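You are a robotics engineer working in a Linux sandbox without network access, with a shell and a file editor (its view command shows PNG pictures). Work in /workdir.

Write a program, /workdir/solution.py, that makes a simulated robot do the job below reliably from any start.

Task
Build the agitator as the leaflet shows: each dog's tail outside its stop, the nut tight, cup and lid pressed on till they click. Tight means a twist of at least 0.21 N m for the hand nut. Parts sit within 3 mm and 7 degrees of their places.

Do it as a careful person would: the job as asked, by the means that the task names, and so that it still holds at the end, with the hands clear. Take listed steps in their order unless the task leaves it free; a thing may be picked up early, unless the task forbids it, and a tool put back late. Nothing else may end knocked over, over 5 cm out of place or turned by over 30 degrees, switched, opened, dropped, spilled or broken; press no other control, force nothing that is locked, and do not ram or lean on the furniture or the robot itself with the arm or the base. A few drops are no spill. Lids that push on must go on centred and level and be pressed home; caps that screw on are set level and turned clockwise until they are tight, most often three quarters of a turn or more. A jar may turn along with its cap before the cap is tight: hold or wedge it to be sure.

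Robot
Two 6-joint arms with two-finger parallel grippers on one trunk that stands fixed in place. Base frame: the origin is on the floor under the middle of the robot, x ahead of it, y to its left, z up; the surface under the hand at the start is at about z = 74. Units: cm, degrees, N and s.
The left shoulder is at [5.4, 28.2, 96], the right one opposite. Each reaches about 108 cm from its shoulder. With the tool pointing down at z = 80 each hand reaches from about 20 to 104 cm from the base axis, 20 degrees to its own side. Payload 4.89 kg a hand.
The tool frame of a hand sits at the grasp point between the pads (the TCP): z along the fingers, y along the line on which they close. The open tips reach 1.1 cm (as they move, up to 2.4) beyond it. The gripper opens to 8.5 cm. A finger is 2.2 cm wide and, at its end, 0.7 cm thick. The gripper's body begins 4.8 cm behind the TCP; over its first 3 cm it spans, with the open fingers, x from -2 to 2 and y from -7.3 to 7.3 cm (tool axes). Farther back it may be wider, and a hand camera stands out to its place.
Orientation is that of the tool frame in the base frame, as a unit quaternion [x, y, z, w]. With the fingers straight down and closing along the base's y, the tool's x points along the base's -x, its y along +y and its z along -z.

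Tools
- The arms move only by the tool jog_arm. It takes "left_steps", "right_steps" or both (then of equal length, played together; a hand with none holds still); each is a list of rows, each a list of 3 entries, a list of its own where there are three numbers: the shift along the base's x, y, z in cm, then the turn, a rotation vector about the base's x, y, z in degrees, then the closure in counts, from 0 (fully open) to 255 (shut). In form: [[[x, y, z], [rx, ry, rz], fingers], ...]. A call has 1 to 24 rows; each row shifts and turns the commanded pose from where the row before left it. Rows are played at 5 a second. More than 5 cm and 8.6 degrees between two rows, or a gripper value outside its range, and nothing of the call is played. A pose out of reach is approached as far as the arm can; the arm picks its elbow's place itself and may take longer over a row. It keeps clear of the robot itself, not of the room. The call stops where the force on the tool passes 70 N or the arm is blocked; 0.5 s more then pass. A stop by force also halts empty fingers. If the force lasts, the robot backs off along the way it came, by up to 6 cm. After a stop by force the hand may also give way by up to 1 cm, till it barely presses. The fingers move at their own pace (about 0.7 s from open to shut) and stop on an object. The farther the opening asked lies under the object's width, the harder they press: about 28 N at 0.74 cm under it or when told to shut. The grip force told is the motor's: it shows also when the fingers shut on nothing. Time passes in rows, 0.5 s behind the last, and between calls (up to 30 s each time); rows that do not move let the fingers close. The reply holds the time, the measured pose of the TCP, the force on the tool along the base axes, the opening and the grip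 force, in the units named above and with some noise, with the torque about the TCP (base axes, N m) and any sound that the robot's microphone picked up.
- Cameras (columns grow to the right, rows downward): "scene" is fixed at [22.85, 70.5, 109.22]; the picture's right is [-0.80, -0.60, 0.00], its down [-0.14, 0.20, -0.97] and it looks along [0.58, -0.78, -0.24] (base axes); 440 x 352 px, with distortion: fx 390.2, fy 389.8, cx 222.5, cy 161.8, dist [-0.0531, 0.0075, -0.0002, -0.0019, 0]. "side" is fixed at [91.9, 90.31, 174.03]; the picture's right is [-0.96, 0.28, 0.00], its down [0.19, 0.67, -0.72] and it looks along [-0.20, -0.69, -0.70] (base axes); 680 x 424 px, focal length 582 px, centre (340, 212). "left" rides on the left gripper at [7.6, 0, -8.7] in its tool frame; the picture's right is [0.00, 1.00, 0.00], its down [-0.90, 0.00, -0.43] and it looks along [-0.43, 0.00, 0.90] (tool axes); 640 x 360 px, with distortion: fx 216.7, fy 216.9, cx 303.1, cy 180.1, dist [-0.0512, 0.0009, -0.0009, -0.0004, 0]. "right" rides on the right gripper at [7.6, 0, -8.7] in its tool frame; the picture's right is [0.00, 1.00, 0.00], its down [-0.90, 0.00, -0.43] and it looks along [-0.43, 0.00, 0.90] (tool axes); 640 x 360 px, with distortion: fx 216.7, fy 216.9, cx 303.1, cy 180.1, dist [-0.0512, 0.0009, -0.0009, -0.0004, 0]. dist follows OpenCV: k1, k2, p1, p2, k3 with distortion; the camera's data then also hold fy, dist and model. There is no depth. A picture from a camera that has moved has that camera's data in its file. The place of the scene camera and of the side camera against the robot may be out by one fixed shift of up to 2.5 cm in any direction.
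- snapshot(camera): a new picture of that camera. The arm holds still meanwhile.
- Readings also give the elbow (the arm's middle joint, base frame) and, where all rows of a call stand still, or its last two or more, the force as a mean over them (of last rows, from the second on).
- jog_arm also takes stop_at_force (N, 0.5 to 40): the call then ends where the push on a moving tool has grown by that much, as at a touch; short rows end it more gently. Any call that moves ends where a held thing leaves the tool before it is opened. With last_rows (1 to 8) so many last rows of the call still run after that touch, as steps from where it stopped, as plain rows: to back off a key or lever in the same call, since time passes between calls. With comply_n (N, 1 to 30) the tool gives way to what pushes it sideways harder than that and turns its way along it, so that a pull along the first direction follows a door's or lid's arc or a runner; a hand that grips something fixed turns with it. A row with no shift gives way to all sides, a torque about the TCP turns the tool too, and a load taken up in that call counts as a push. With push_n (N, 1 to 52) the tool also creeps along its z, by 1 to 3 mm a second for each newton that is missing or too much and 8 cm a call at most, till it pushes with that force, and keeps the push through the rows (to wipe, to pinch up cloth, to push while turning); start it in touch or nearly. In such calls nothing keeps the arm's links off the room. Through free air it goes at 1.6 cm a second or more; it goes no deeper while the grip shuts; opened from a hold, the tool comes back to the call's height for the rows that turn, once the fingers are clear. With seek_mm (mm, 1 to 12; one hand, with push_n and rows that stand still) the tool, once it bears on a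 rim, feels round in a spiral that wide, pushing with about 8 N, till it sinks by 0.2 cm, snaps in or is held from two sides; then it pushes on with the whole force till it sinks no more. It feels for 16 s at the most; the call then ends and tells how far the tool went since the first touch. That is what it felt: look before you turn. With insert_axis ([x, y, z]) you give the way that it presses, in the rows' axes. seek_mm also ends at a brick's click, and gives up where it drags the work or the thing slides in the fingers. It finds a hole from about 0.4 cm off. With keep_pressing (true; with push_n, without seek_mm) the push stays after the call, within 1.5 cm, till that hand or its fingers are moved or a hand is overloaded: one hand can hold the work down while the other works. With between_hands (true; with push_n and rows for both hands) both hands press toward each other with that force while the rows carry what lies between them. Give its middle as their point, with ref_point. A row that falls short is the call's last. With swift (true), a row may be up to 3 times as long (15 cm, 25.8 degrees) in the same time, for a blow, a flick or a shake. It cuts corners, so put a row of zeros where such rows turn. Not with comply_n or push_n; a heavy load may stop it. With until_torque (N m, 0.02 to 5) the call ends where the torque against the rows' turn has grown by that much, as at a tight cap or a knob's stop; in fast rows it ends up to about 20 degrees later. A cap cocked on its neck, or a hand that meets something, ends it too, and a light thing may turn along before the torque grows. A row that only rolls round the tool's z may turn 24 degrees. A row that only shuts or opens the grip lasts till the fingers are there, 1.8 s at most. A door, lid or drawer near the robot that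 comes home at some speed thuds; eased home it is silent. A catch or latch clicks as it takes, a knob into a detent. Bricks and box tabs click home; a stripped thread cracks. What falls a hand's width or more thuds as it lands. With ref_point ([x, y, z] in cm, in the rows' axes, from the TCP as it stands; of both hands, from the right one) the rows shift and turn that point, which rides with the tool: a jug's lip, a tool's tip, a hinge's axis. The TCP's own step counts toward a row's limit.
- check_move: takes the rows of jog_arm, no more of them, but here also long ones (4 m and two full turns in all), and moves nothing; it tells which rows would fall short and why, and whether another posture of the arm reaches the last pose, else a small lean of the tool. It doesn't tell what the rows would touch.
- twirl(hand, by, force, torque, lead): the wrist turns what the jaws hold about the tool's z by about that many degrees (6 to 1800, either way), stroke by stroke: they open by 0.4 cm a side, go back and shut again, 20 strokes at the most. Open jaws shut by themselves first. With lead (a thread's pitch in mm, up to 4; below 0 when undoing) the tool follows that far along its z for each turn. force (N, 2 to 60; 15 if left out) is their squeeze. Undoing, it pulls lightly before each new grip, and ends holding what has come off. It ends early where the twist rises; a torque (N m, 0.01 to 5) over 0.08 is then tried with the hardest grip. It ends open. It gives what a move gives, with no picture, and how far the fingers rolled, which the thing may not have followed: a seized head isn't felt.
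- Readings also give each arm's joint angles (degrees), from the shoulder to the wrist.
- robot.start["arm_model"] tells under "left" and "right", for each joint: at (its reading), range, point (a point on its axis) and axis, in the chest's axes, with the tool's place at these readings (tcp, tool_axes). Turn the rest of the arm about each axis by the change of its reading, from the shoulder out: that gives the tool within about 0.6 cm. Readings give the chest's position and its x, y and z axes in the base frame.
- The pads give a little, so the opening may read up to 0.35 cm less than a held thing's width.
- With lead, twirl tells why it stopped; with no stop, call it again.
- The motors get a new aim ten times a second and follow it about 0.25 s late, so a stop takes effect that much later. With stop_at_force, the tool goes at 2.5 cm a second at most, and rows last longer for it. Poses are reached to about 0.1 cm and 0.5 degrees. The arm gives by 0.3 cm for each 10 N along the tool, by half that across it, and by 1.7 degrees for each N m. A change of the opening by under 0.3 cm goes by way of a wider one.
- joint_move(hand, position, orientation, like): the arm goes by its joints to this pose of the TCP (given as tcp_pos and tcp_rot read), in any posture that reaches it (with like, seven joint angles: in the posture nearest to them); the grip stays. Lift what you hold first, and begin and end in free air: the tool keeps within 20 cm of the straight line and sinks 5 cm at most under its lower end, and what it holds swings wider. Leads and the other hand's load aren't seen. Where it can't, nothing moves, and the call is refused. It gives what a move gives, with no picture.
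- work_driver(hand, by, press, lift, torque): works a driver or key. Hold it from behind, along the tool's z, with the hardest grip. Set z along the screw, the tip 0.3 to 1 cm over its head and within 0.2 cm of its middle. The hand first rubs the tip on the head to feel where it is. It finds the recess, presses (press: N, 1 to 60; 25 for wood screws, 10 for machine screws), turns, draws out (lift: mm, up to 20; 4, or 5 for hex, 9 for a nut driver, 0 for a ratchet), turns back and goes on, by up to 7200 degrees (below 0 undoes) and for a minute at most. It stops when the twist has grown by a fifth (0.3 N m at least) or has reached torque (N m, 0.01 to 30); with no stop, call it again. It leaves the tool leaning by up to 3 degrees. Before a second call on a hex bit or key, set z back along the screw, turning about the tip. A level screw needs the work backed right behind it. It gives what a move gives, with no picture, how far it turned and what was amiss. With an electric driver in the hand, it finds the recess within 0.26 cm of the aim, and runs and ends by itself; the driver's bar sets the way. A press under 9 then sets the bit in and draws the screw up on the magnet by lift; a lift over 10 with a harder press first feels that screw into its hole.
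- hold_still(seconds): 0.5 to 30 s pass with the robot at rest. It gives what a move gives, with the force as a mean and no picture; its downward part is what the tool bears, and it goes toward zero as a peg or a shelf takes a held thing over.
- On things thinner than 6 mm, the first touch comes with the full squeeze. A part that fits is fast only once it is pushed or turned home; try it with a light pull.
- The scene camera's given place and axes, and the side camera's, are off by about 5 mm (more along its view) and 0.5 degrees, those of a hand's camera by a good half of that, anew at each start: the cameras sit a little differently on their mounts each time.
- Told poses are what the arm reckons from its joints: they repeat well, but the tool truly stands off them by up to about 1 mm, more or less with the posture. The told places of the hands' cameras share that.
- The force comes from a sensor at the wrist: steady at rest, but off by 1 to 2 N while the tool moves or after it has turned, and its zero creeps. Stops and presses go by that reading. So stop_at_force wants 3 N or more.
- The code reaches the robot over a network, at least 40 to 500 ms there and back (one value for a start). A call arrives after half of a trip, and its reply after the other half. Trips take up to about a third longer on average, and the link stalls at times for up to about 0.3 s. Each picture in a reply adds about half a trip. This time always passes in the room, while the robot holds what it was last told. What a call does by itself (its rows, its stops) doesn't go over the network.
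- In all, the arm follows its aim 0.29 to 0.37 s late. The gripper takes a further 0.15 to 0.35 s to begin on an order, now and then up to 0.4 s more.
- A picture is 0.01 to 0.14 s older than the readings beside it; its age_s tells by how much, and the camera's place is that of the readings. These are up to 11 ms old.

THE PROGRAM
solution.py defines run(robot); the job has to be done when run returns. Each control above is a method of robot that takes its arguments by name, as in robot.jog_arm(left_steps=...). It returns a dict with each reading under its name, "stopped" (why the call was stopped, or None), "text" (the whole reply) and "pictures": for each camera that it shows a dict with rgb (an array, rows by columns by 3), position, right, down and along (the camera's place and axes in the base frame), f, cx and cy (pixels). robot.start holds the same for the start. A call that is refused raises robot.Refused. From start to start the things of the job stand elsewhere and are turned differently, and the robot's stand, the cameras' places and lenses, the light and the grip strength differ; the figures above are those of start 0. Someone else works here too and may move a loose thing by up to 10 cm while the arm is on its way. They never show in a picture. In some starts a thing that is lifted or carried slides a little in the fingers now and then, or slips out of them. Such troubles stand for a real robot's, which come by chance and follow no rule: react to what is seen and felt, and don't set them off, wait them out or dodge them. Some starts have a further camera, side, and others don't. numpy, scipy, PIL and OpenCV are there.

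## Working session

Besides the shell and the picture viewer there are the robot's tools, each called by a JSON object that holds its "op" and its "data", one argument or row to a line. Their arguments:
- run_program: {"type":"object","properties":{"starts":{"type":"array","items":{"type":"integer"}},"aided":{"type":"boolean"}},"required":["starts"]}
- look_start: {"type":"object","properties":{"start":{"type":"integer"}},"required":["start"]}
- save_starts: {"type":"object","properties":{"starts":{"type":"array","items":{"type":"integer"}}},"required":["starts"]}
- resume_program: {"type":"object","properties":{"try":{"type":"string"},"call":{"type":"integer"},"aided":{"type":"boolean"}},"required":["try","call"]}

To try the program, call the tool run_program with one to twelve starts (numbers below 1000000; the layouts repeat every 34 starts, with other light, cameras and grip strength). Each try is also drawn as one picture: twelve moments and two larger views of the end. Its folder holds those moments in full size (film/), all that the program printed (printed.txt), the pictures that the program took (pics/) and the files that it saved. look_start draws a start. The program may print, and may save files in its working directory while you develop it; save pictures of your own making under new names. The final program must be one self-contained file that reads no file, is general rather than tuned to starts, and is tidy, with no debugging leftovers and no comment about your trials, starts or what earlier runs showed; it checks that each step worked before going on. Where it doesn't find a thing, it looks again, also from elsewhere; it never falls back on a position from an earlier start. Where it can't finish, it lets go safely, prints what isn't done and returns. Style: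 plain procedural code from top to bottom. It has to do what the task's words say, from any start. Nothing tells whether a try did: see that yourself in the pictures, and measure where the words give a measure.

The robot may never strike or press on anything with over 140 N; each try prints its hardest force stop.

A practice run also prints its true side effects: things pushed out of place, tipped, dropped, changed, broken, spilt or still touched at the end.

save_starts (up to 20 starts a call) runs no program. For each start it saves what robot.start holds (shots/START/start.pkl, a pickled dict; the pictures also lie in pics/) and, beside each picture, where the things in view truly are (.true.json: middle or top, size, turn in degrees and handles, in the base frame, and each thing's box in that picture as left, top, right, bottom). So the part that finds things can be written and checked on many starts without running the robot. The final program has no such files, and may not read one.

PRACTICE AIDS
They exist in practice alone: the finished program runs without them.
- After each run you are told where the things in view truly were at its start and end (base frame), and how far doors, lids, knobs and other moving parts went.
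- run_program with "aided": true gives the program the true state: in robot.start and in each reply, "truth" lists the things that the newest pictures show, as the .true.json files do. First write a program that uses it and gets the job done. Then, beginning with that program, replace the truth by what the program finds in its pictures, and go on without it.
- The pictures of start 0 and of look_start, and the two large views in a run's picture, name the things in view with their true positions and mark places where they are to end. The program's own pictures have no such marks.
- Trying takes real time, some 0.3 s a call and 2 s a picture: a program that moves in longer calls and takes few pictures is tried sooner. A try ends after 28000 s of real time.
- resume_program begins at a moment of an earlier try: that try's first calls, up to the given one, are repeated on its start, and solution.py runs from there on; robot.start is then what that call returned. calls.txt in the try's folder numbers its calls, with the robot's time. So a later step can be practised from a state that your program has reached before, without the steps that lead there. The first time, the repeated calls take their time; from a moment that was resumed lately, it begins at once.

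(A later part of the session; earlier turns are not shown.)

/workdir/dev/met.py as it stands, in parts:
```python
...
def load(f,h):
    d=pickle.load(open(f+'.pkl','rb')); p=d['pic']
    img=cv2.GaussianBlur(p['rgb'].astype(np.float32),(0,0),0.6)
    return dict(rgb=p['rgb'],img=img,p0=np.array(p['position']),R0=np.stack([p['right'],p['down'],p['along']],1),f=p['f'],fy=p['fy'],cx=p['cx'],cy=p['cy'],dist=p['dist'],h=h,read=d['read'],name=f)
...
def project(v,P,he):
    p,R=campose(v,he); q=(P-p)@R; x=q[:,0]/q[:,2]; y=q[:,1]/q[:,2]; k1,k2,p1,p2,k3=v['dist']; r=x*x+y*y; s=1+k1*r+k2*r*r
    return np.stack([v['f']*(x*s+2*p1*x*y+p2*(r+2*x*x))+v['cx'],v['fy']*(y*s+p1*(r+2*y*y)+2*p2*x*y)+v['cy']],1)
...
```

```bash
cd /workdir; head -40 runs/008_start3/printed.txt | cut -c1-140
```

```text
move  t 2.7 [81.98, -9.95, 101.96] [-0.151, 0.965, 0.033, 0.211] F [1.4, 0.1, 1.1] T [-0.08, 0.21, 0.0] w 8.52 0.0 stop None [] []
t+ [-0.01   0.023  0.   ] [ 0.02 -0.04 -0.01] err [ 0.03 -0.06 -0.01] [-0.151, 0.965, 0.033, 0.213] [12.9, 35.0, 0.0, 71.4, 131.3, 87.9, -4.
t+ [-0.02   0.046  0.   ] [ 0.02 -0.04 -0.01] err [ 0.04 -0.09 -0.01] [-0.151, 0.965, 0.033, 0.213] [12.9, 35.0, 0.0, 71.4, 131.3, 87.9, -4.
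t+ [-0.029  0.069  0.   ] [-0.02  0.04 -0.02] err [ 0.01 -0.03 -0.02] [-0.151, 0.965, 0.033, 0.213] [12.9, 35.1, 0.0, 71.4, 131.2, 88.0, -4.
t+ [-0.039  0.092  0.   ] [-0.02  0.04 -0.02] err [ 0.02 -0.05 -0.02] [-0.151, 0.965, 0.033, 0.213] [12.9, 35.1, 0.0, 71.4, 131.3, 88.0, -4.
t+ [-0.049  0.115  0.   ] [-0.02  0.04 -0.03] err [ 0.03 -0.08 -0.03] [-0.151, 0.965, 0.033, 0.213] [12.9, 35.1, 0.0, 71.4, 131.3, 88.0, -4.
t+ [-0.059  0.138  0.   ] [-0.02  0.04 -0.02] err [ 0.04 -0.1  -0.02] [-0.151, 0.965, 0.033, 0.213] [12.9, 35.1, 0.0, 71.4, 131.3, 88.0, -4.
t+ [-0.068  0.161  0.   ] [-0.02  0.04 -0.02] err [ 0.05 -0.12 -0.02] [-0.151, 0.965, 0.033, 0.213] [12.9, 35.1, 0.0, 71.4, 131.3, 88.0, -4.
t+ [-0.078  0.184  0.   ] [-0.04  0.15 -0.04] err [ 0.04 -0.03 -0.04] [-0.151, 0.965, 0.033, 0.213] [13.0, 35.1, 0.0, 71.4, 131.2, 88.0, -4.
t+ [-0.088  0.207  0.   ] [-0.04  0.15 -0.04] err [ 0.05 -0.06 -0.04] [-0.151, 0.965, 0.033, 0.213] [13.0, 35.1, 0.0, 71.4, 131.2, 88.0, -4.
t+ [-0.098  0.23   0.   ] [-0.04  0.15 -0.05] err [ 0.06 -0.08 -0.05] [-0.151, 0.965, 0.033, 0.213] [13.0, 35.1, 0.0, 71.4, 131.2, 88.0, -4.
t+ [-0.107  0.253  0.   ] [-0.04  0.14 -0.04] err [ 0.07 -0.11 -0.04] [-0.151, 0.965, 0.033, 0.213] [13.0, 35.1, 0.0, 71.4, 131.2, 88.0, -4.
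t+ [-0.117  0.276  0.   ] [-0.14  0.2   0.01] err [-0.02 -0.08  0.01] [-0.151, 0.965, 0.033, 0.213] [13.1, 35.0, 0.0, 71.5, 131.3, 88.0, -4.
t+ [-0.127  0.299  0.   ] [-0.12  0.19 -0.01] err [ 0.01 -0.11 -0.01] [-0.151, 0.965, 0.033, 0.213] [13.1, 35.0, 0.0, 71.5, 131.3, 88.0, -4.
t+ [-0.137  0.322  0.   ] [-0.12  0.19 -0.01] err [ 0.02 -0.13 -0.01] [-0.151, 0.965, 0.033, 0.213] [13.1, 35.0, 0.0, 71.5, 131.3, 88.0, -4.
t- [-0.127  0.299  0.   ] [-0.12  0.19 -0.01] err [ 0.01 -0.11 -0.01] [-0.151, 0.965, 0.033, 0.213] [13.1, 35.0, 0.0, 71.5, 131.3, 88.0, -4.
t- [-0.117  0.276  0.   ] [-0.12  0.19 -0.01] err [-0.   -0.09 -0.01] [-0.151, 0.965, 0.033, 0.213] [13.1, 35.0, 0.0, 71.5, 131.3, 88.0, -4.
t- [-0.107  0.253  0.   ] [-0.12  0.19 -0.01] err [-0.01 -0.06 -0.01] [-0.151, 0.965, 0.033, 0.213] [13.1, 35.0, 0.0, 71.5, 131.3, 88.0, -4.
t- [-0.098  0.23   0.   ] [-0.12  0.19 -0.01] err [-0.02 -0.04 -0.01] [-0.151, 0.965, 0.033, 0.213] [13.1, 35.0, 0.0, 71.5, 131.3, 88.0, -4.
t- [-0.088  0.207  0.   ] [-0.09  0.08 -0.05] err [-0.   -0.13 -0.05] [-0.151, 0.965, 0.033, 0.213] [13.0, 35.0, 0.0, 71.5, 131.3, 88.0, -4.
t- [-0.078  0.184  0.   ] [-0.09  0.08 -0.05] err [-0.01 -0.1  -0.05] [-0.151, 0.965, 0.033, 0.213] [13.0, 35.0, 0.0, 71.5, 131.3, 88.0, -4.
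t- [-0.068  0.161  0.   ] [-0.09  0.08 -0.05] err [-0.02 -0.08 -0.05] [-0.151, 0.965, 0.033, 0.213] [13.0, 35.0, 0.0, 71.5, 131.3, 88.0, -4.
t- [-0.058  0.138  0.   ] [-0.09  0.08 -0.05] err [-0.03 -0.06 -0.05] [-0.151, 0.965, 0.033, 0.213] [13.0, 35.0, 0.0, 71.5, 131.3, 88.0, -4.
t- [-0.049  0.115  0.   ] [-0.09  0.08 -0.05] err [-0.04 -0.03 -0.05] [-0.151, 0.965, 0.033, 0.213] [13.0, 35.0, 0.0, 71.5, 131.3, 88.0, -4.
t- [-0.039  0.092  0.   ] [-0.06  0.01 -0.04] err [-0.02 -0.08 -0.04] [-0.151, 0.965, 0.033, 0.213] [12.9, 35.0, 0.0, 71.6, 131.3, 87.9, -4.
e+ [-0.015  0.098  0.   ] [-0.06  0.02 -0.04] err [-0.05 -0.08 -0.04] [-0.151, 0.965, 0.033, 0.213] [12.9, 35.0, 0.0, 71.6, 131.3, 88.0, -4.
e+ [0.01  0.104 0.   ] [ 0.02  0.02 -0.04] err [ 0.01 -0.08 -0.04] [-0.151, 0.965, 0.033, 0.213] [12.9, 35.1, 0.0, 71.3, 131.2, 88.0, -4.4]
e+ [0.034 0.11  0.   ] [ 0.02  0.02 -0.04] err [-0.01 -0.09 -0.04] [-0.151, 0.965, 0.033, 0.213] [12.9, 35.1, 0.0, 71.3, 131.2, 88.0, -4.4]
e+ [0.058 0.116 0.   ] [ 0.02  0.02 -0.04] err [-0.04 -0.1  -0.04] [-0.151, 0.965, 0.033, 0.213] [12.9, 35.1, 0.0, 71.3, 131.2, 88.0, -4.4]
e+ [0.082 0.122 0.   ] [ 0.02  0.02 -0.04] err [-0.06 -0.1  -0.04] [-0.151, 0.965, 0.033, 0.213] [12.9, 35.1, 0.0, 71.3, 131.2, 88.0, -4.4]
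e+ [0.107 0.128 0.   ] [ 0.12  0.05 -0.01] err [ 0.01 -0.08 -0.01] [-0.151, 0.965, 0.033, 0.213] [12.9, 35.2, 0.0, 71.1, 131.1, 88.0, -4.4]
e+ [0.131 0.134 0.   ] [ 0.11  0.05 -0.01] err [-0.02 -0.08 -0.01] [-0.151, 0.965, 0.033, 0.213] [12.9, 35.2, 0.0, 71.1, 131.2, 88.0, -4.4]
e+ [0.155 0.14  0.   ] [ 0.11  0.05 -0.01] err [-0.05 -0.09 -0.01] [-0.151, 0.965, 0.033, 0.213] [12.9, 35.2, 0.0, 71.1, 131.2, 88.0, -4.4]
e+ [0.179 0.146 0.   ] [ 0.11  0.05 -0.01] err [-0.07 -0.1  -0.01] [-0.151, 0.965, 0.033, 0.213] [12.9, 35.2, 0.0, 71.1, 131.2, 88.0, -4.4]
e+ [0.204 0.152 0.   ] [ 0.11  0.05 -0.01] err [-0.09 -0.1  -0.01] [-0.151, 0.965, 0.033, 0.213] [12.9, 35.2, 0.0, 71.1, 131.2, 88.0, -4.4]
tz [0.194 0.175 0.   ] [ 0.11  0.15 -0.02] err [-0.08 -0.03 -0.02] [-0.155, 0.964, 0.034, 0.213] [12.9, 35.2, 0.0, 71.1, 131.1, 87.8, -4.8]
tz [0.184 0.198 0.   ] [0.13 0.15 0.  ] err [-0.05 -0.05  0.  ] [-0.155, 0.964, 0.034, 0.213] [12.9, 35.2, 0.0, 71.0, 131.1, 87.8, -4.9]
tz [0.174 0.221 0.   ] [0.15 0.16 0.01] err [-0.02 -0.06  0.01] [-0.155, 0.964, 0.034, 0.213] [12.9, 35.3, 0.0, 71.0, 131.1, 87.8, -4.8]
tz [0.164 0.244 0.   ] [ 0.15  0.17 -0.03] err [-0.01 -0.07 -0.03] [-0.155, 0.964, 0.034, 0.213] [12.9, 35.3, 0.0, 71.0, 131.1, 87.8, -4.8]
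tz [0.155 0.267 0.   ] [ 0.13  0.22 -0.04] err [-0.02 -0.05 -0.04] [-0.155, 0.964, 0.034, 0.213] [13.0, 35.3, 0.0, 71.0, 131.1, 87.8, -4.8]
```

```bash
cd /workdir
cat > dev/m4.py <<'E'
import sys; sys.path.insert(0,'dev')
from met import *
A='runs/005_start0/'; B='runs/006_start0/'; C='runs/007_start0/'
d=pickle.load(open('dev/dr2.pkl','rb')); he=np.array([d['r%d'%i] for i in range(6)])
def plane(v,c,ang,r0,r1,z0,z1,ppc,off=0):
    X,Z=np.meshgrid(np.arange(r0,r1,1/ppc),np.arange(z1,z0,-1/ppc)); a=np.radians(ang)
    P=np.stack([c[0]+X*np.cos(a)-off*np.sin(a),c[1]+X*np.sin(a)+off*np.cos(a),74.9+Z],-1)
    u=project(v,P.reshape(-1,3),he).reshape(*X.shape,2).astype(np.float32)
    i=cv2.remap(v['rgb'][:,:,::-1].copy(),u[...,0],u[...,1],cv2.INTER_CUBIC).astype(np.float32)
    i=(255*np.clip(i/np.percentile(i,99.5),0,1)).astype(np.uint8)
    for x in range(int(np.ceil(r0)),int(r1)+1):
        for z in range(int(np.ceil(z0)),int(z1)+1): cv2.circle(i,(int((x-r0)*ppc),int((z1-z)*ppc)),2 if (x%5==0 or z%5==0) else 1,(0,0,255),-1)
    return i
c=(d['bx'],d['by'])
o=[plane(load(B+'post_h2','r'),c,133,-12,12,0,12,40,.25),plane(load(B+'post_h1','r'),c,133,-12,12,0,12,40,.25)]
p=[plane(load(B+'post_h0','r'),c,88,-4,4,17,25,120),plane(load(B+'post_h2','r'),c,133,-4,4,17,25,120)]
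cv2.imwrite('m.png',np.vstack([np.hstack(o),np.hstack(p)[:,:1920]]))
E
python3 dev/m4.py
```

```text
(no output)
```

View /workdir/m.png

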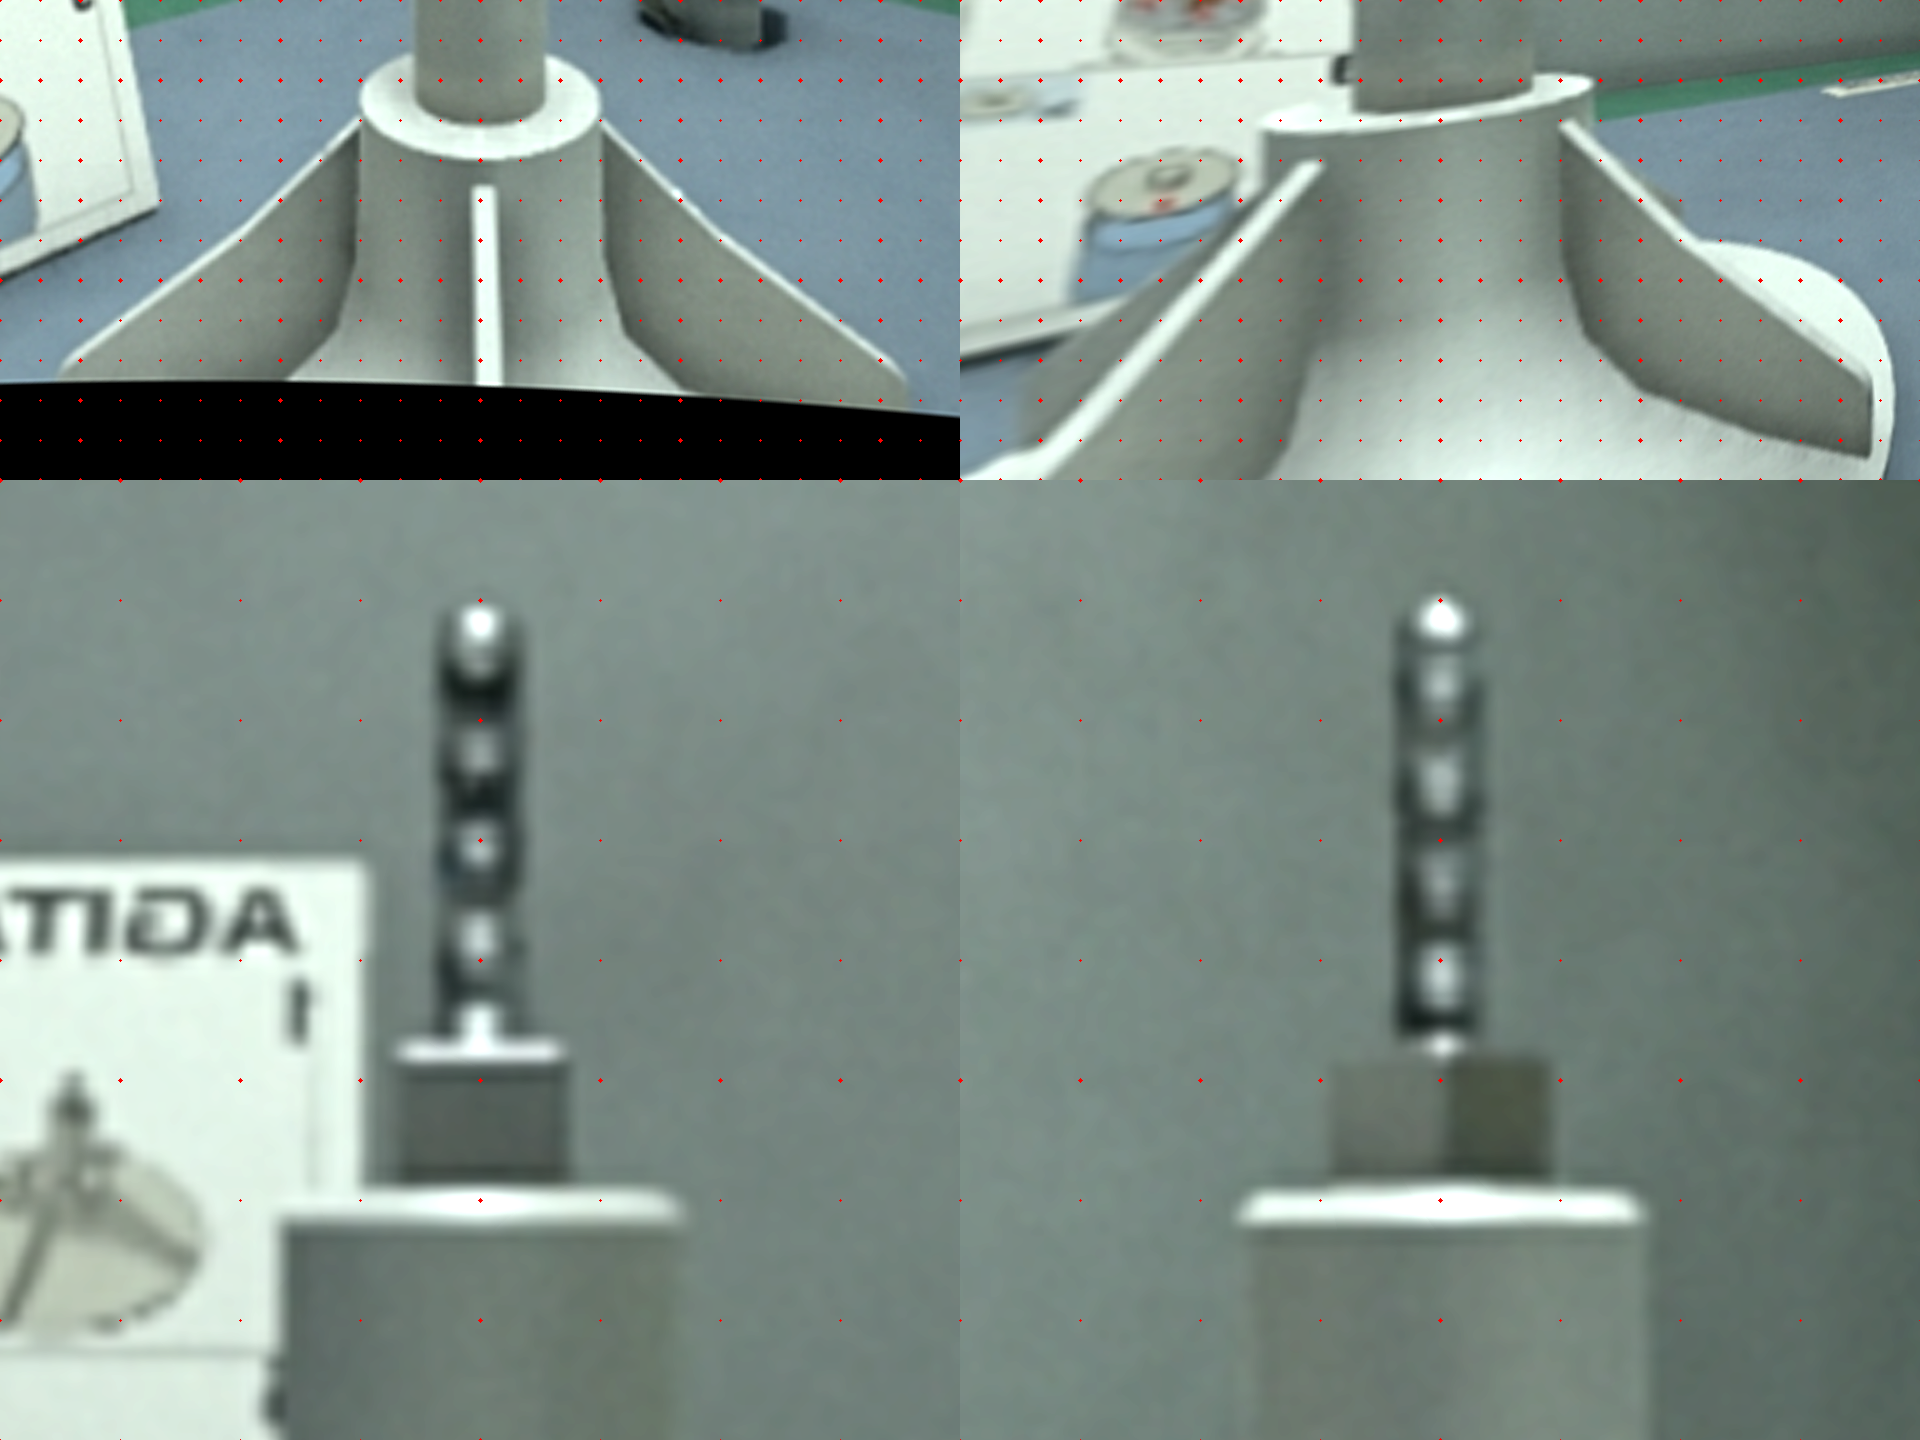

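```bash
cd /workdir && ls -la . dev runs && cat dev/xlib.py && cat dev/met.py
```

```text
.:
total 2476
drwxr-xr-x  7 agent agent    4096 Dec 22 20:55 .
drwxr-xr-x 22 root  root     4096 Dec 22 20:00 ..
-rw-r--r--  1 agent agent     622 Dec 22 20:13 crop.py
drwxr-xr-x  2 agent agent    4096 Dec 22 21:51 dev
-rw-r--r--  1 agent agent     680 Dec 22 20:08 lay.py
-rw-r--r--  1 agent agent 1627108 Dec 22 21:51 m.png
-rw-r--r--  1 agent agent  853020 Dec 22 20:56 m2.png
-rw-r--r--  1 agent agent     656 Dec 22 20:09 mont.py
drwxr-xr-x  2 agent agent    4096 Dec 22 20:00 pics
drwxr-xr-x  8 agent agent    4096 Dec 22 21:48 runs
drwxr-xr-x 36 agent agent    4096 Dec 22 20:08 shots
-rw-r--r--  1 agent agent    3214 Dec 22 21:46 solution.py
drwxr-xr-x  3 agent agent    4096 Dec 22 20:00 start0

dev:
total 52
drwxr-xr-x 2 agent agent 4096 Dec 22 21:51 .
drwxr-xr-x 7 agent agent 4096 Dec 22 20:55 ..
-rw-r--r-- 1 agent agent  823 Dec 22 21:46 dl.pkl
-rw-r--r-- 1 agent agent 1059 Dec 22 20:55 dr.pkl
-rw-r--r-- 1 agent agent 1373 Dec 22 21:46 dr2.pkl
-rw-r--r-- 1 agent agent 2524 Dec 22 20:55 m1.py
-rw-r--r-- 1 agent agent 1278 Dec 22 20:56 m2.py
-rw-r--r-- 1 agent agent 3282 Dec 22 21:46 m3.py
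-rw-r--r-- 1 agent agent 1170 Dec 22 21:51 m4.py
-rw-r--r-- 1 agent agent 4119 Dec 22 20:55 met.py
-rw-r--r-- 1 agent agent  785 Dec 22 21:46 x1.py
-rw-r--r-- 1 agent agent 2429 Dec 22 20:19 xlib.py

runs:
total 32
drwxr-xr-x 8 agent agent 4096 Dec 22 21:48 .
drwxr-xr-x 7 agent agent 4096 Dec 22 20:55 ..
drwxr-xr-x 3 agent agent 4096 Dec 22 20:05 002_start1
drwxr-xr-x 4 agent agent 4096 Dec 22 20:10 004_start0
drwxr-xr-x 4 agent agent 4096 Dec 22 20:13 005_start0
drwxr-xr-x 4 agent agent 4096 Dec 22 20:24 006_start0
drwxr-xr-x 4 agent agent 4096 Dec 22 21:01 007_start0
drwxr-xr-x 4 agent agent 4096 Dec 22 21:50 008_start3
import numpy as np, cv2, pickle, time
from scipy.spatial.transform import Rotation as Rot
S={}
def init(robot):
    S['robot']=robot; S['last']=robot.start; S['grip']={'left':0,'right':0}; S['n']=0
    S['truth']=robot.start.get('truth')
def pose(h):
    r=S['last']; return np.array(r[h+'_tcp_pos'],float), Rot.from_quat(r[h+'_tcp_rot'])
def down(yaw=0,pitch=0):
    return Rot.from_euler('z',yaw,degrees=True)*Rot.from_euler('y',-pitch,degrees=True)*Rot.from_quat([0,1,0,0])
def call(name,**k):
    r=getattr(S['robot'],name)(**k)
    if 'left_tcp_pos' in r: S['last']=r
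    return r
def show(h,r,tag=''):
    print(tag,'t',r['time_s'],r[h+'_tcp_pos'],r[h+'_tcp_rot'],'F',r[h+'_wrist_force'],'T',r[h+'_ft_torque'],'w',r[h+'_gripper_width'],r[h+'_gripper_force'],'stop',r['stopped'],[ (k,v) for k,v in r.items() if not k.startswith(('left','right','chest','time_s','stopped','text','pictures','truth'))],list(r.get('pictures',{})))
def move(h,p=None,R=None,g=None,step=4.0,astep=8.0,tag='',**k):
    p0,R0=pose(h)
    if p is None: p=p0
    if R is None: R=R0
    if g is not None: S['grip'][h]=g
    d=np.array(p,float)-p0; rv=(R*R0.inv()).as_rotvec(degrees=True)
    n=int(max(1,np.ceil(np.linalg.norm(d)/step),np.ceil(np.linalg.norm(rv)/astep)))
    rows=[[(d/n).tolist(),(rv/n).tolist(),S['grip'][h]] for _ in range(n)]
    while rows:
        r=call('jog_arm',**{h+'_steps':rows[:24]},**k); rows=rows[24:]
        if r['stopped']: break
    show(h,r,'move '+tag)
    return r
def snap(c,tag):
    r=call('snapshot',camera=c); p=r['pictures'][c]
    pickle.dump({'pic':p,'read':{k:v for k,v in r.items() if k!='pictures'}},open(f'{tag}.pkl','wb'))
    cv2.imwrite(f'{tag}.png',p['rgb'][:,:,::-1])
    return p
def thing(name):
    t=S['truth']
    return [x for x in (t if isinstance(t,list) else t['things']) if x['name']==name]
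CAMP=np.array([7.6,0,-8.7]); CAMA=np.array([-0.431,0,0.9025])
def look(h,target,dist,yaw,pitch,tag,above=None):
    R=down(yaw,pitch)
    p=np.array(target,float)-R.apply(CAMP+CAMA*dist)
    if above is not None:
        p0,_=pose(h)
        move(h,[p0[0],p0[1],max(above,p0[2])]); move(h,[p[0],p[1],max(above,p[2])],R)
    move(h,p,R,tag=tag)
    return snap(h,tag)
def grip(h,g,n=5):
    S['grip'][h]=g
    r=call('jog_arm',**{h+'_steps':[[[0,0,0],[0,0,0],g]]*n}); show(h,r,f'grip {g}'); return r
def rel(h,d,step=4.0,**k):
    p,R=pose(h); return move(h,p+np.array(d,float),R,step=step,**k)
import numpy as np, cv2, pickle
from scipy.spatial.transform import Rotation as Rot
from scipy.optimize import least_squares
def load(f,h):
    d=pickle.load(open(f+'.pkl','rb')); p=d['pic']
    img=cv2.GaussianBlur(p['rgb'].astype(np.float32),(0,0),0.6)
    return dict(rgb=p['rgb'],img=img,p0=np.array(p['position']),R0=np.stack([p['right'],p['down'],p['along']],1),f=p['f'],fy=p['fy'],cx=p['cx'],cy=p['cy'],dist=p['dist'],h=h,read=d['read'],name=f)
def campose(v,he):
    return v['p0']+v['R0']@he[:3], v['R0']@Rot.from_rotvec(np.radians(he[3:6])).as_matrix()
def project(v,P,he):
    p,R=campose(v,he); q=(P-p)@R; x=q[:,0]/q[:,2]; y=q[:,1]/q[:,2]; k1,k2,p1,p2,k3=v['dist']; r=x*x+y*y; s=1+k1*r+k2*r*r
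    return np.stack([v['f']*(x*s+2*p1*x*y+p2*(r+2*x*x))+v['cx'],v['fy']*(y*s+p1*(r+2*y*y)+2*p2*x*y)+v['cy']],1)
def circ(c,r,z,n=48,a0=0,a1=360):
    a=np.radians(np.linspace(a0,a1,n,endpoint=False)+ (a1-a0)/n/2)
    P=np.stack([c[0]+r*np.cos(a),c[1]+r*np.sin(a),np.full(n,z)],1); T=np.stack([-np.sin(a),np.cos(a),0*a],1); return P,T
def az(c,cam): return np.degrees(np.arctan2(cam[1]-c[1],cam[0]-c[0]))
def near(c,r,z,cam,n=24,half=70): return circ(c,r,z,n,az(c,cam)-half,az(c,cam)+half)
def far(c,r,z,cam,n=24,half=70): return circ(c,r,z,n,az(c,cam)+180-half,az(c,cam)+180+half)
def line(a,b,n=6):
    a=np.array(a,float); b=np.array(b,float); t=(np.arange(n)+.5)/n*.8+.1
    return a+t[:,None]*(b-a),np.tile((b-a)/np.linalg.norm(b-a),(n,1))
def sil(c,r,z0,z1,cam,n=8):
    d=np.hypot(cam[0]-c[0],cam[1]-c[1]); b=np.arccos(min(r/d,1)); a=np.radians(az(c,cam)); o=[]
    for s in(1,-1):
        q=np.array(c[:2])+r*np.array([np.cos(a+s*b),np.sin(a+s*b)]); o.append(line([*q,z0],[*q,z1],n))
    return cat(o)
def cat(l): return np.vstack([a for a,b in l]),np.vstack([b for a,b in l])
def search(v,P,T,he,w):
    u=project(v,P,he); t=project(v,P+0.02*T,he)-u; t/=np.linalg.norm(t,axis=1)[:,None]; n=np.stack([-t[:,1],t[:,0]],1)
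    s=np.arange(-w-1,w+1.01,0.25); pr=0
    for k in(-1,0,1):
        q=(u+k*0.8*t)[:,None]+s[None,:,None]*n[:,None]; q=q.astype(np.float32)
        pr=pr+cv2.remap(v['img'],q[...,0],q[...,1],cv2.INTER_CUBIC)/3
    g=np.linalg.norm(pr[:,4:]-pr[:,:-4],axis=2); s=s[2:-2]
    pk=(g[:,1:-1]>=g[:,2:])&(g[:,1:-1]>=g[:,:-2]); sc=g[:,1:-1]*pk*np.exp(-.5*(s[1:-1]/w)**2); i=sc.argmax(1)+1; r=np.arange(len(u))
    a,b,c=g[r,i-1],g[r,i],g[r,i+1]; off=s[i]+0.25*np.clip(.5*(a-c)/np.minimum(a-2*b+c,-1e-6),-1,1)
    return u+off[:,None]*n,n,np.clip((b-2)/8,0,1)*(sc.max(1)>0)
def fit(items,prm,free,ws=(5,3,2,1.5,1.5),prior={}):
    def mk(x):
        d=dict(prm); d.update(zip(free,x)); return d
    def HE(d,v): return np.array([d.get(v['h']+str(i),0) for i in range(6)])
    x=np.array([prm.get(k,0) for k in free],float); x00=x.copy()
    for w in ws:
        d=mk(x); obs=[]
        for v,m in items:
            he=HE(d,v); P,T=m(d,campose(v,he)[0]); obs.append(search(v,P,T,he,w))
        def res(x):
            d=mk(x); o=[]
            for (v,m),(q,n,wt) in zip(items,obs):
                he=HE(d,v); P,T=m(d,campose(v,he)[0]); o.append(((project(v,P,he)-q)*n).sum(1)*wt)
            o.append((x-x00)*0.3)
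            return np.concatenate(o)
        r=least_squares(res,x,loss='cauchy',f_scale=w*0.25); x=r.x
    d=mk(x); print('mad',np.median(abs(r.fun)).round(3),{k:round(float(d[k]),3) for k in free})
    return d
def draw(items,d,out,sc=4,cols=3,half=80):
    ims=[]
    for v,m in items:
        he=np.array([d.get(v['h']+str(i),0) for i in range(6)]); u=project(v,m(d,campose(v,he)[0])[0],he)
        c=(u.max(0)+u.min(0))/2; x0=int(np.clip(c[0]-half,0,640-2*half)); y0=int(np.clip(c[1]-half,0,360-2*half))
        i=v['rgb'][y0:y0+2*half,x0:x0+2*half,::-1].astype(np.float32); i=(255*np.clip(i/np.percentile(i,99.5),0,1)**.7).astype(np.uint8)
        i=cv2.resize(i,None,fx=sc,fy=sc,interpolation=cv2.INTER_CUBIC)
        for a in (u-[x0,y0]+.5)*sc-.5: cv2.circle(i,(int(round(a[0])),int(round(a[1]))),1,(0,0,255),-1)
        ims.append(i)
    while len(ims)%cols: ims.append(ims[0]*0)
    cv2.imwrite(out,np.vstack([np.hstack(ims[r:r+cols]) for r in range(0,len(ims),cols)]))
```

```bash
cd /workdir && cat dev/x1.py && cat dev/m3.py && cat dev/m4.py && cat lay.py mont.py crop.py
```

```text
def run(robot):
    init(robot)
    h='right'
    move(h,[82,-10,102],down(18,25))
    cum=np.zeros(3); p00=pose(h)[0]
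    def raw(ds,tag=''):
        nonlocal cum
        r=call('jog_arm',right_steps=[[list(map(float,d)),[0,0,0],0] for d in ds]); cum=cum+np.sum(ds,0)
        print(tag,cum.round(3),(pose(h)[0]-p00).round(2),'err',(pose(h)[0]-p00-cum).round(2),r['right_tcp_rot'],r['right_joint angles'])
    t=np.array([-0.39,0.92,0]); e=np.array([0.97,0.24,0])
    for i in range(14): raw([t*0.025],'t+')
    for i in range(10): raw([-t*0.025],'t-')
    for i in range(10): raw([e*0.025],'e+')
    for i in range(12): raw([t*0.025+[0,0,.5],[0,0,-.5]],'tz')
    for i in range(12): raw([t*0.525,-t*0.5],'tt')
    for i in range(8): raw([e*0.025+[0,0,.5],[0,0,-.25],[0,0,-.25]],'ez')
import sys; sys.path.insert(0,'dev')
from met import *
A='runs/005_start0/'; B='runs/006_start0/'; C='runs/007_start0/'
exec(open('dev/m1.py').read().split("def rot")[1].join(["def rot",""]).split("prm=dict")[0])
def dogm(i):
    def m(d,cam):
        c=np.array([d[f'gx{i}'],d[f'gy{i}']]); a=d[f'ga{i}']; R=rot(a); z=d['z0']+d['gz']
        o=[circ(c,d['gr'],z,20,a+55,a+305),circ(c,d['gh'],z,12),line([*(c+R@[d['gl'],-.12]),z],[*(c+R@[d['gl'],.12]),z],2)]
        for s in(1,-1): o.append(line([*(c+R@[.55,s*d['g0']]),z],[*(c+R@[1.85,s*d['g1']]),z],8))
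        return cat(o)
    return m
d=pickle.load(open('dev/dr.pkl','rb')); d.update(z0=74.9,hz=1.45,pz=1.55,ct=.42,gz=1.8,gr=.635,gh=.27,gl=1.85,g0=.43,g1=.17,uz=8.4,kz=2.3)
for i,(x,y,a) in enumerate([(69.5,-34.5,-10),(65.7,-33.7,94)]):
    q=np.array([x,y])+rot(a)@[-.17,-.57]; d.update({f'gx{i}':q[0],f'gy{i}':q[1],f'ga{i}':a+67})
V={n:load(A+n,'r') for n in'cam_top cam_a cam_b cam_c dog_top dog_b lid cup'.split()}; V.update({n:load(B+n,'r') for n in 'post_h0 post_h1 post_h2 post_t'.split()})
W=[load(C+f'c{i}','r') for i in range(8)]
he=['r%d'%i for i in range(6)]
it=[(v,camm) for v in W+[V[n] for n in('cam_top','cam_a','cam_b','cam_c')]]+[(v,dogm(i)) for v in W+[V['dog_top'],V['dog_b']] for i in(0,1)]+[(V[n],post) for n in('post_h0','post_h2')]+[(V['post_t'],foot),(V['lid'],lid),(V['cup'],cup)]+[(W[i],cup) for i in(0,1,4)]
d=fit(it,d,he+'cx cy ca gx0 gy0 ga0 gx1 gy1 ga1'.split(),ws=(4,3,2))
d=fit(it,d,[k for k in d if k not in('z0',)],ws=(2,1.5,1.5))
pickle.dump(d,open('dev/dr2.pkl','wb'))
for v in W+[V[n] for n in('cam_top','cam_a','cam_b','cam_c','dog_top')]:
    e=fit([(v,camm)] if 'dog' not in v['name'] else [(v,dogm(0))],d,['cx','cy'] if 'dog' not in v['name'] else ['gx0','gy0'],ws=(2,1.5))
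print('LEFT')
def disc(d,cam):
    c=(d['dx'],d['dy']); z=74.9; return cat([circ(c,d['dr'],z+d['dz'],40),circ(c,d['dk'],z+d['dkz'],24),circ(c,d['dh'],z+d['dkz'],12),near(c,d['dk'],z+d['dz'],cam,8,50)])
def ring(d,cam):
    c=(d['rx'],d['ry']); z=74.9; return cat([circ(c,d['ro'],z+d['rz'],40),circ(c,d['ri'],z+d['rz'],30)])
def nut(d,cam):
    c=(d['nx'],d['ny']); z=74.9; return cat([circ(c,d['no'],z+d['nz'],30),circ(c,d['ni'],z+d['nz'],12)])
def aug(d,cam):
    c=(d['ax'],d['ay']); z=74.9; return cat([circ(c,d['ao'],z+d['az'],50),circ(c,d['ai'],z+d['az'],50),circ(c,d['ab'],z+d['af'],24)])
L=[load(C+f'd{i}','l') for i in range(8)]; G=[load(C+f'a{i}','l') for i in range(4)]; X={n:load(A+n,'l') for n in 'ring_top ring_b disc_top disc_b nut_top nut_b aug_a'.split()}
e=dict(dx=71.1,dy=25,dr=3.7,dz=1.0,dk=1.3,dkz=2.2,dh=.43,rx=72.4,ry=15.2,ro=2.9,ri=1.8,rz=.9,nx=72.1,ny=36,no=1.38,ni=.4,nz=1.6,ax=93,ay=27.3,ao=4.45,ai=4.05,az=9.7,ab=1.78,af=8.5)
it=[(v,disc) for v in L+[X['disc_top'],X['disc_b']]]+[(v,ring) for v in [L[i] for i in(0,1,3,5,7)]+[X['ring_top'],X['ring_b']]]+[(v,nut) for v in [L[i] for i in(0,1,3,5,7)]+[X['nut_top'],X['nut_b']]]+[(v,aug) for v in G+[X['aug_a']]]
hl=['l%d'%i for i in range(6)]
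e=fit([x for x in it if x[1]==disc],e,hl+['dx','dy'],ws=(8,5,3))
e=fit(it,e,hl+'dx dy rx ry nx ny ax ay'.split(),ws=(4,3,2))
e=fit(it,e,list(e),ws=(3,2,1.5,1.5))
for v in L: fit([(v,disc)],e,['dx','dy'],ws=(2,1.5))
pickle.dump(e,open('dev/dl.pkl','wb'))
draw(it[-7:]+it[:5],e,'m.png',2,4,95)
import sys; sys.path.insert(0,'dev')
from met import *
A='runs/005_start0/'; B='runs/006_start0/'; C='runs/007_start0/'
d=pickle.load(open('dev/dr2.pkl','rb')); he=np.array([d['r%d'%i] for i in range(6)])
def plane(v,c,ang,r0,r1,z0,z1,ppc,off=0):
    X,Z=np.meshgrid(np.arange(r0,r1,1/ppc),np.arange(z1,z0,-1/ppc)); a=np.radians(ang)
    P=np.stack([c[0]+X*np.cos(a)-off*np.sin(a),c[1]+X*np.sin(a)+off*np.cos(a),74.9+Z],-1)
    u=project(v,P.reshape(-1,3),he).reshape(*X.shape,2).astype(np.float32)
    i=cv2.remap(v['rgb'][:,:,::-1].copy(),u[...,0],u[...,1],cv2.INTER_CUBIC).astype(np.float32)
    i=(255*np.clip(i/np.percentile(i,99.5),0,1)).astype(np.uint8)
    for x in range(int(np.ceil(r0)),int(r1)+1):
        for z in range(int(np.ceil(z0)),int(z1)+1): cv2.circle(i,(int((x-r0)*ppc),int((z1-z)*ppc)),2 if (x%5==0 or z%5==0) else 1,(0,0,255),-1)
    return i
c=(d['bx'],d['by'])
o=[plane(load(B+'post_h2','r'),c,133,-12,12,0,12,40,.25),plane(load(B+'post_h1','r'),c,133,-12,12,0,12,40,.25)]
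p=[plane(load(B+'post_h0','r'),c,88,-4,4,17,25,120),plane(load(B+'post_h2','r'),c,133,-4,4,17,25,120)]
cv2.imwrite('m.png',np.vstack([np.hstack(o),np.hstack(p)[:,:1920]]))
import json,glob,pickle,numpy as np
for s in range(34):
    try: d=pickle.load(open(f'shots/{s}/start.pkl','rb'))
    except: continue
    th={}
    for f in glob.glob(f'shots/{s}/pics/*.true.json'):
        for t in json.load(open(f))['things']:
            th[(t['name'],tuple(t['centre']))]=t
    print('== ',s,list(d['pictures']),d['left_tcp_pos'],d['right_tcp_pos'],d['chest position'])
    print('   ',' | '.join(f"{k[0].split()[-1]} {k[1][0]:.0f},{k[1][1]:.0f} y{t['yaw']:.0f}" for k,t in sorted(th.items())))
    print('   ', set((t['name'].split()[-1],tuple(t['size']),t['foot_top_z'][0]) for t in th.values()) if s<3 else set((t['foot_top_z'][0]) for t in th.values()))
import sys,cv2,numpy as np
def mont(files,out,cols,scale=1.0):
    ims=[cv2.imread(f) for f in files]
    h=max(i.shape[0] for i in ims); w=max(i.shape[1] for i in ims)
    rows=(len(ims)+cols-1)//cols
    M=np.zeros((rows*h,cols*w,3),np.uint8)
    for k,i in enumerate(ims):
        r,c=divmod(k,cols); M[r*h:r*h+i.shape[0],c*w:c*w+i.shape[1]]=i
        cv2.putText(M,files[k][-28:],(c*w+3,r*h+12),0,0.4,(0,255,255),1)
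    if scale!=1: M=cv2.resize(M,None,fx=scale,fy=scale,interpolation=cv2.INTER_CUBIC if scale>1 else cv2.INTER_AREA)
    cv2.imwrite(out,M)
if __name__=='__main__':
    mont(sys.argv[4:],sys.argv[1],int(sys.argv[2]),float(sys.argv[3]))
import sys,cv2,numpy as np
# crop.py out cols scale x0 y0 w h files...
out=sys.argv[1]; cols=int(sys.argv[2]); sc=float(sys.argv[3]); x0,y0,w,h=map(int,sys.argv[4:8]); files=sys.argv[8:]
ims=[]
for f in files:
    i=cv2.imread(f)[y0:y0+h,x0:x0+w].astype(np.float32)
    i=255*np.clip(i/np.percentile(i,99.7),0,1)**0.7
    i=cv2.resize(i.astype(np.uint8),None,fx=sc,fy=sc,interpolation=cv2.INTER_CUBIC)
    cv2.putText(i,f.split('/')[-1],(3,14),0,0.5,(0,255,255),1); ims.append(i)
while len(ims)%cols: ims.append(np.zeros_like(ims[0]))
cv2.imwrite(out,np.vstack([np.hstack(ims[r:r+cols]) for r in range(0,len(ims),cols)]))
```

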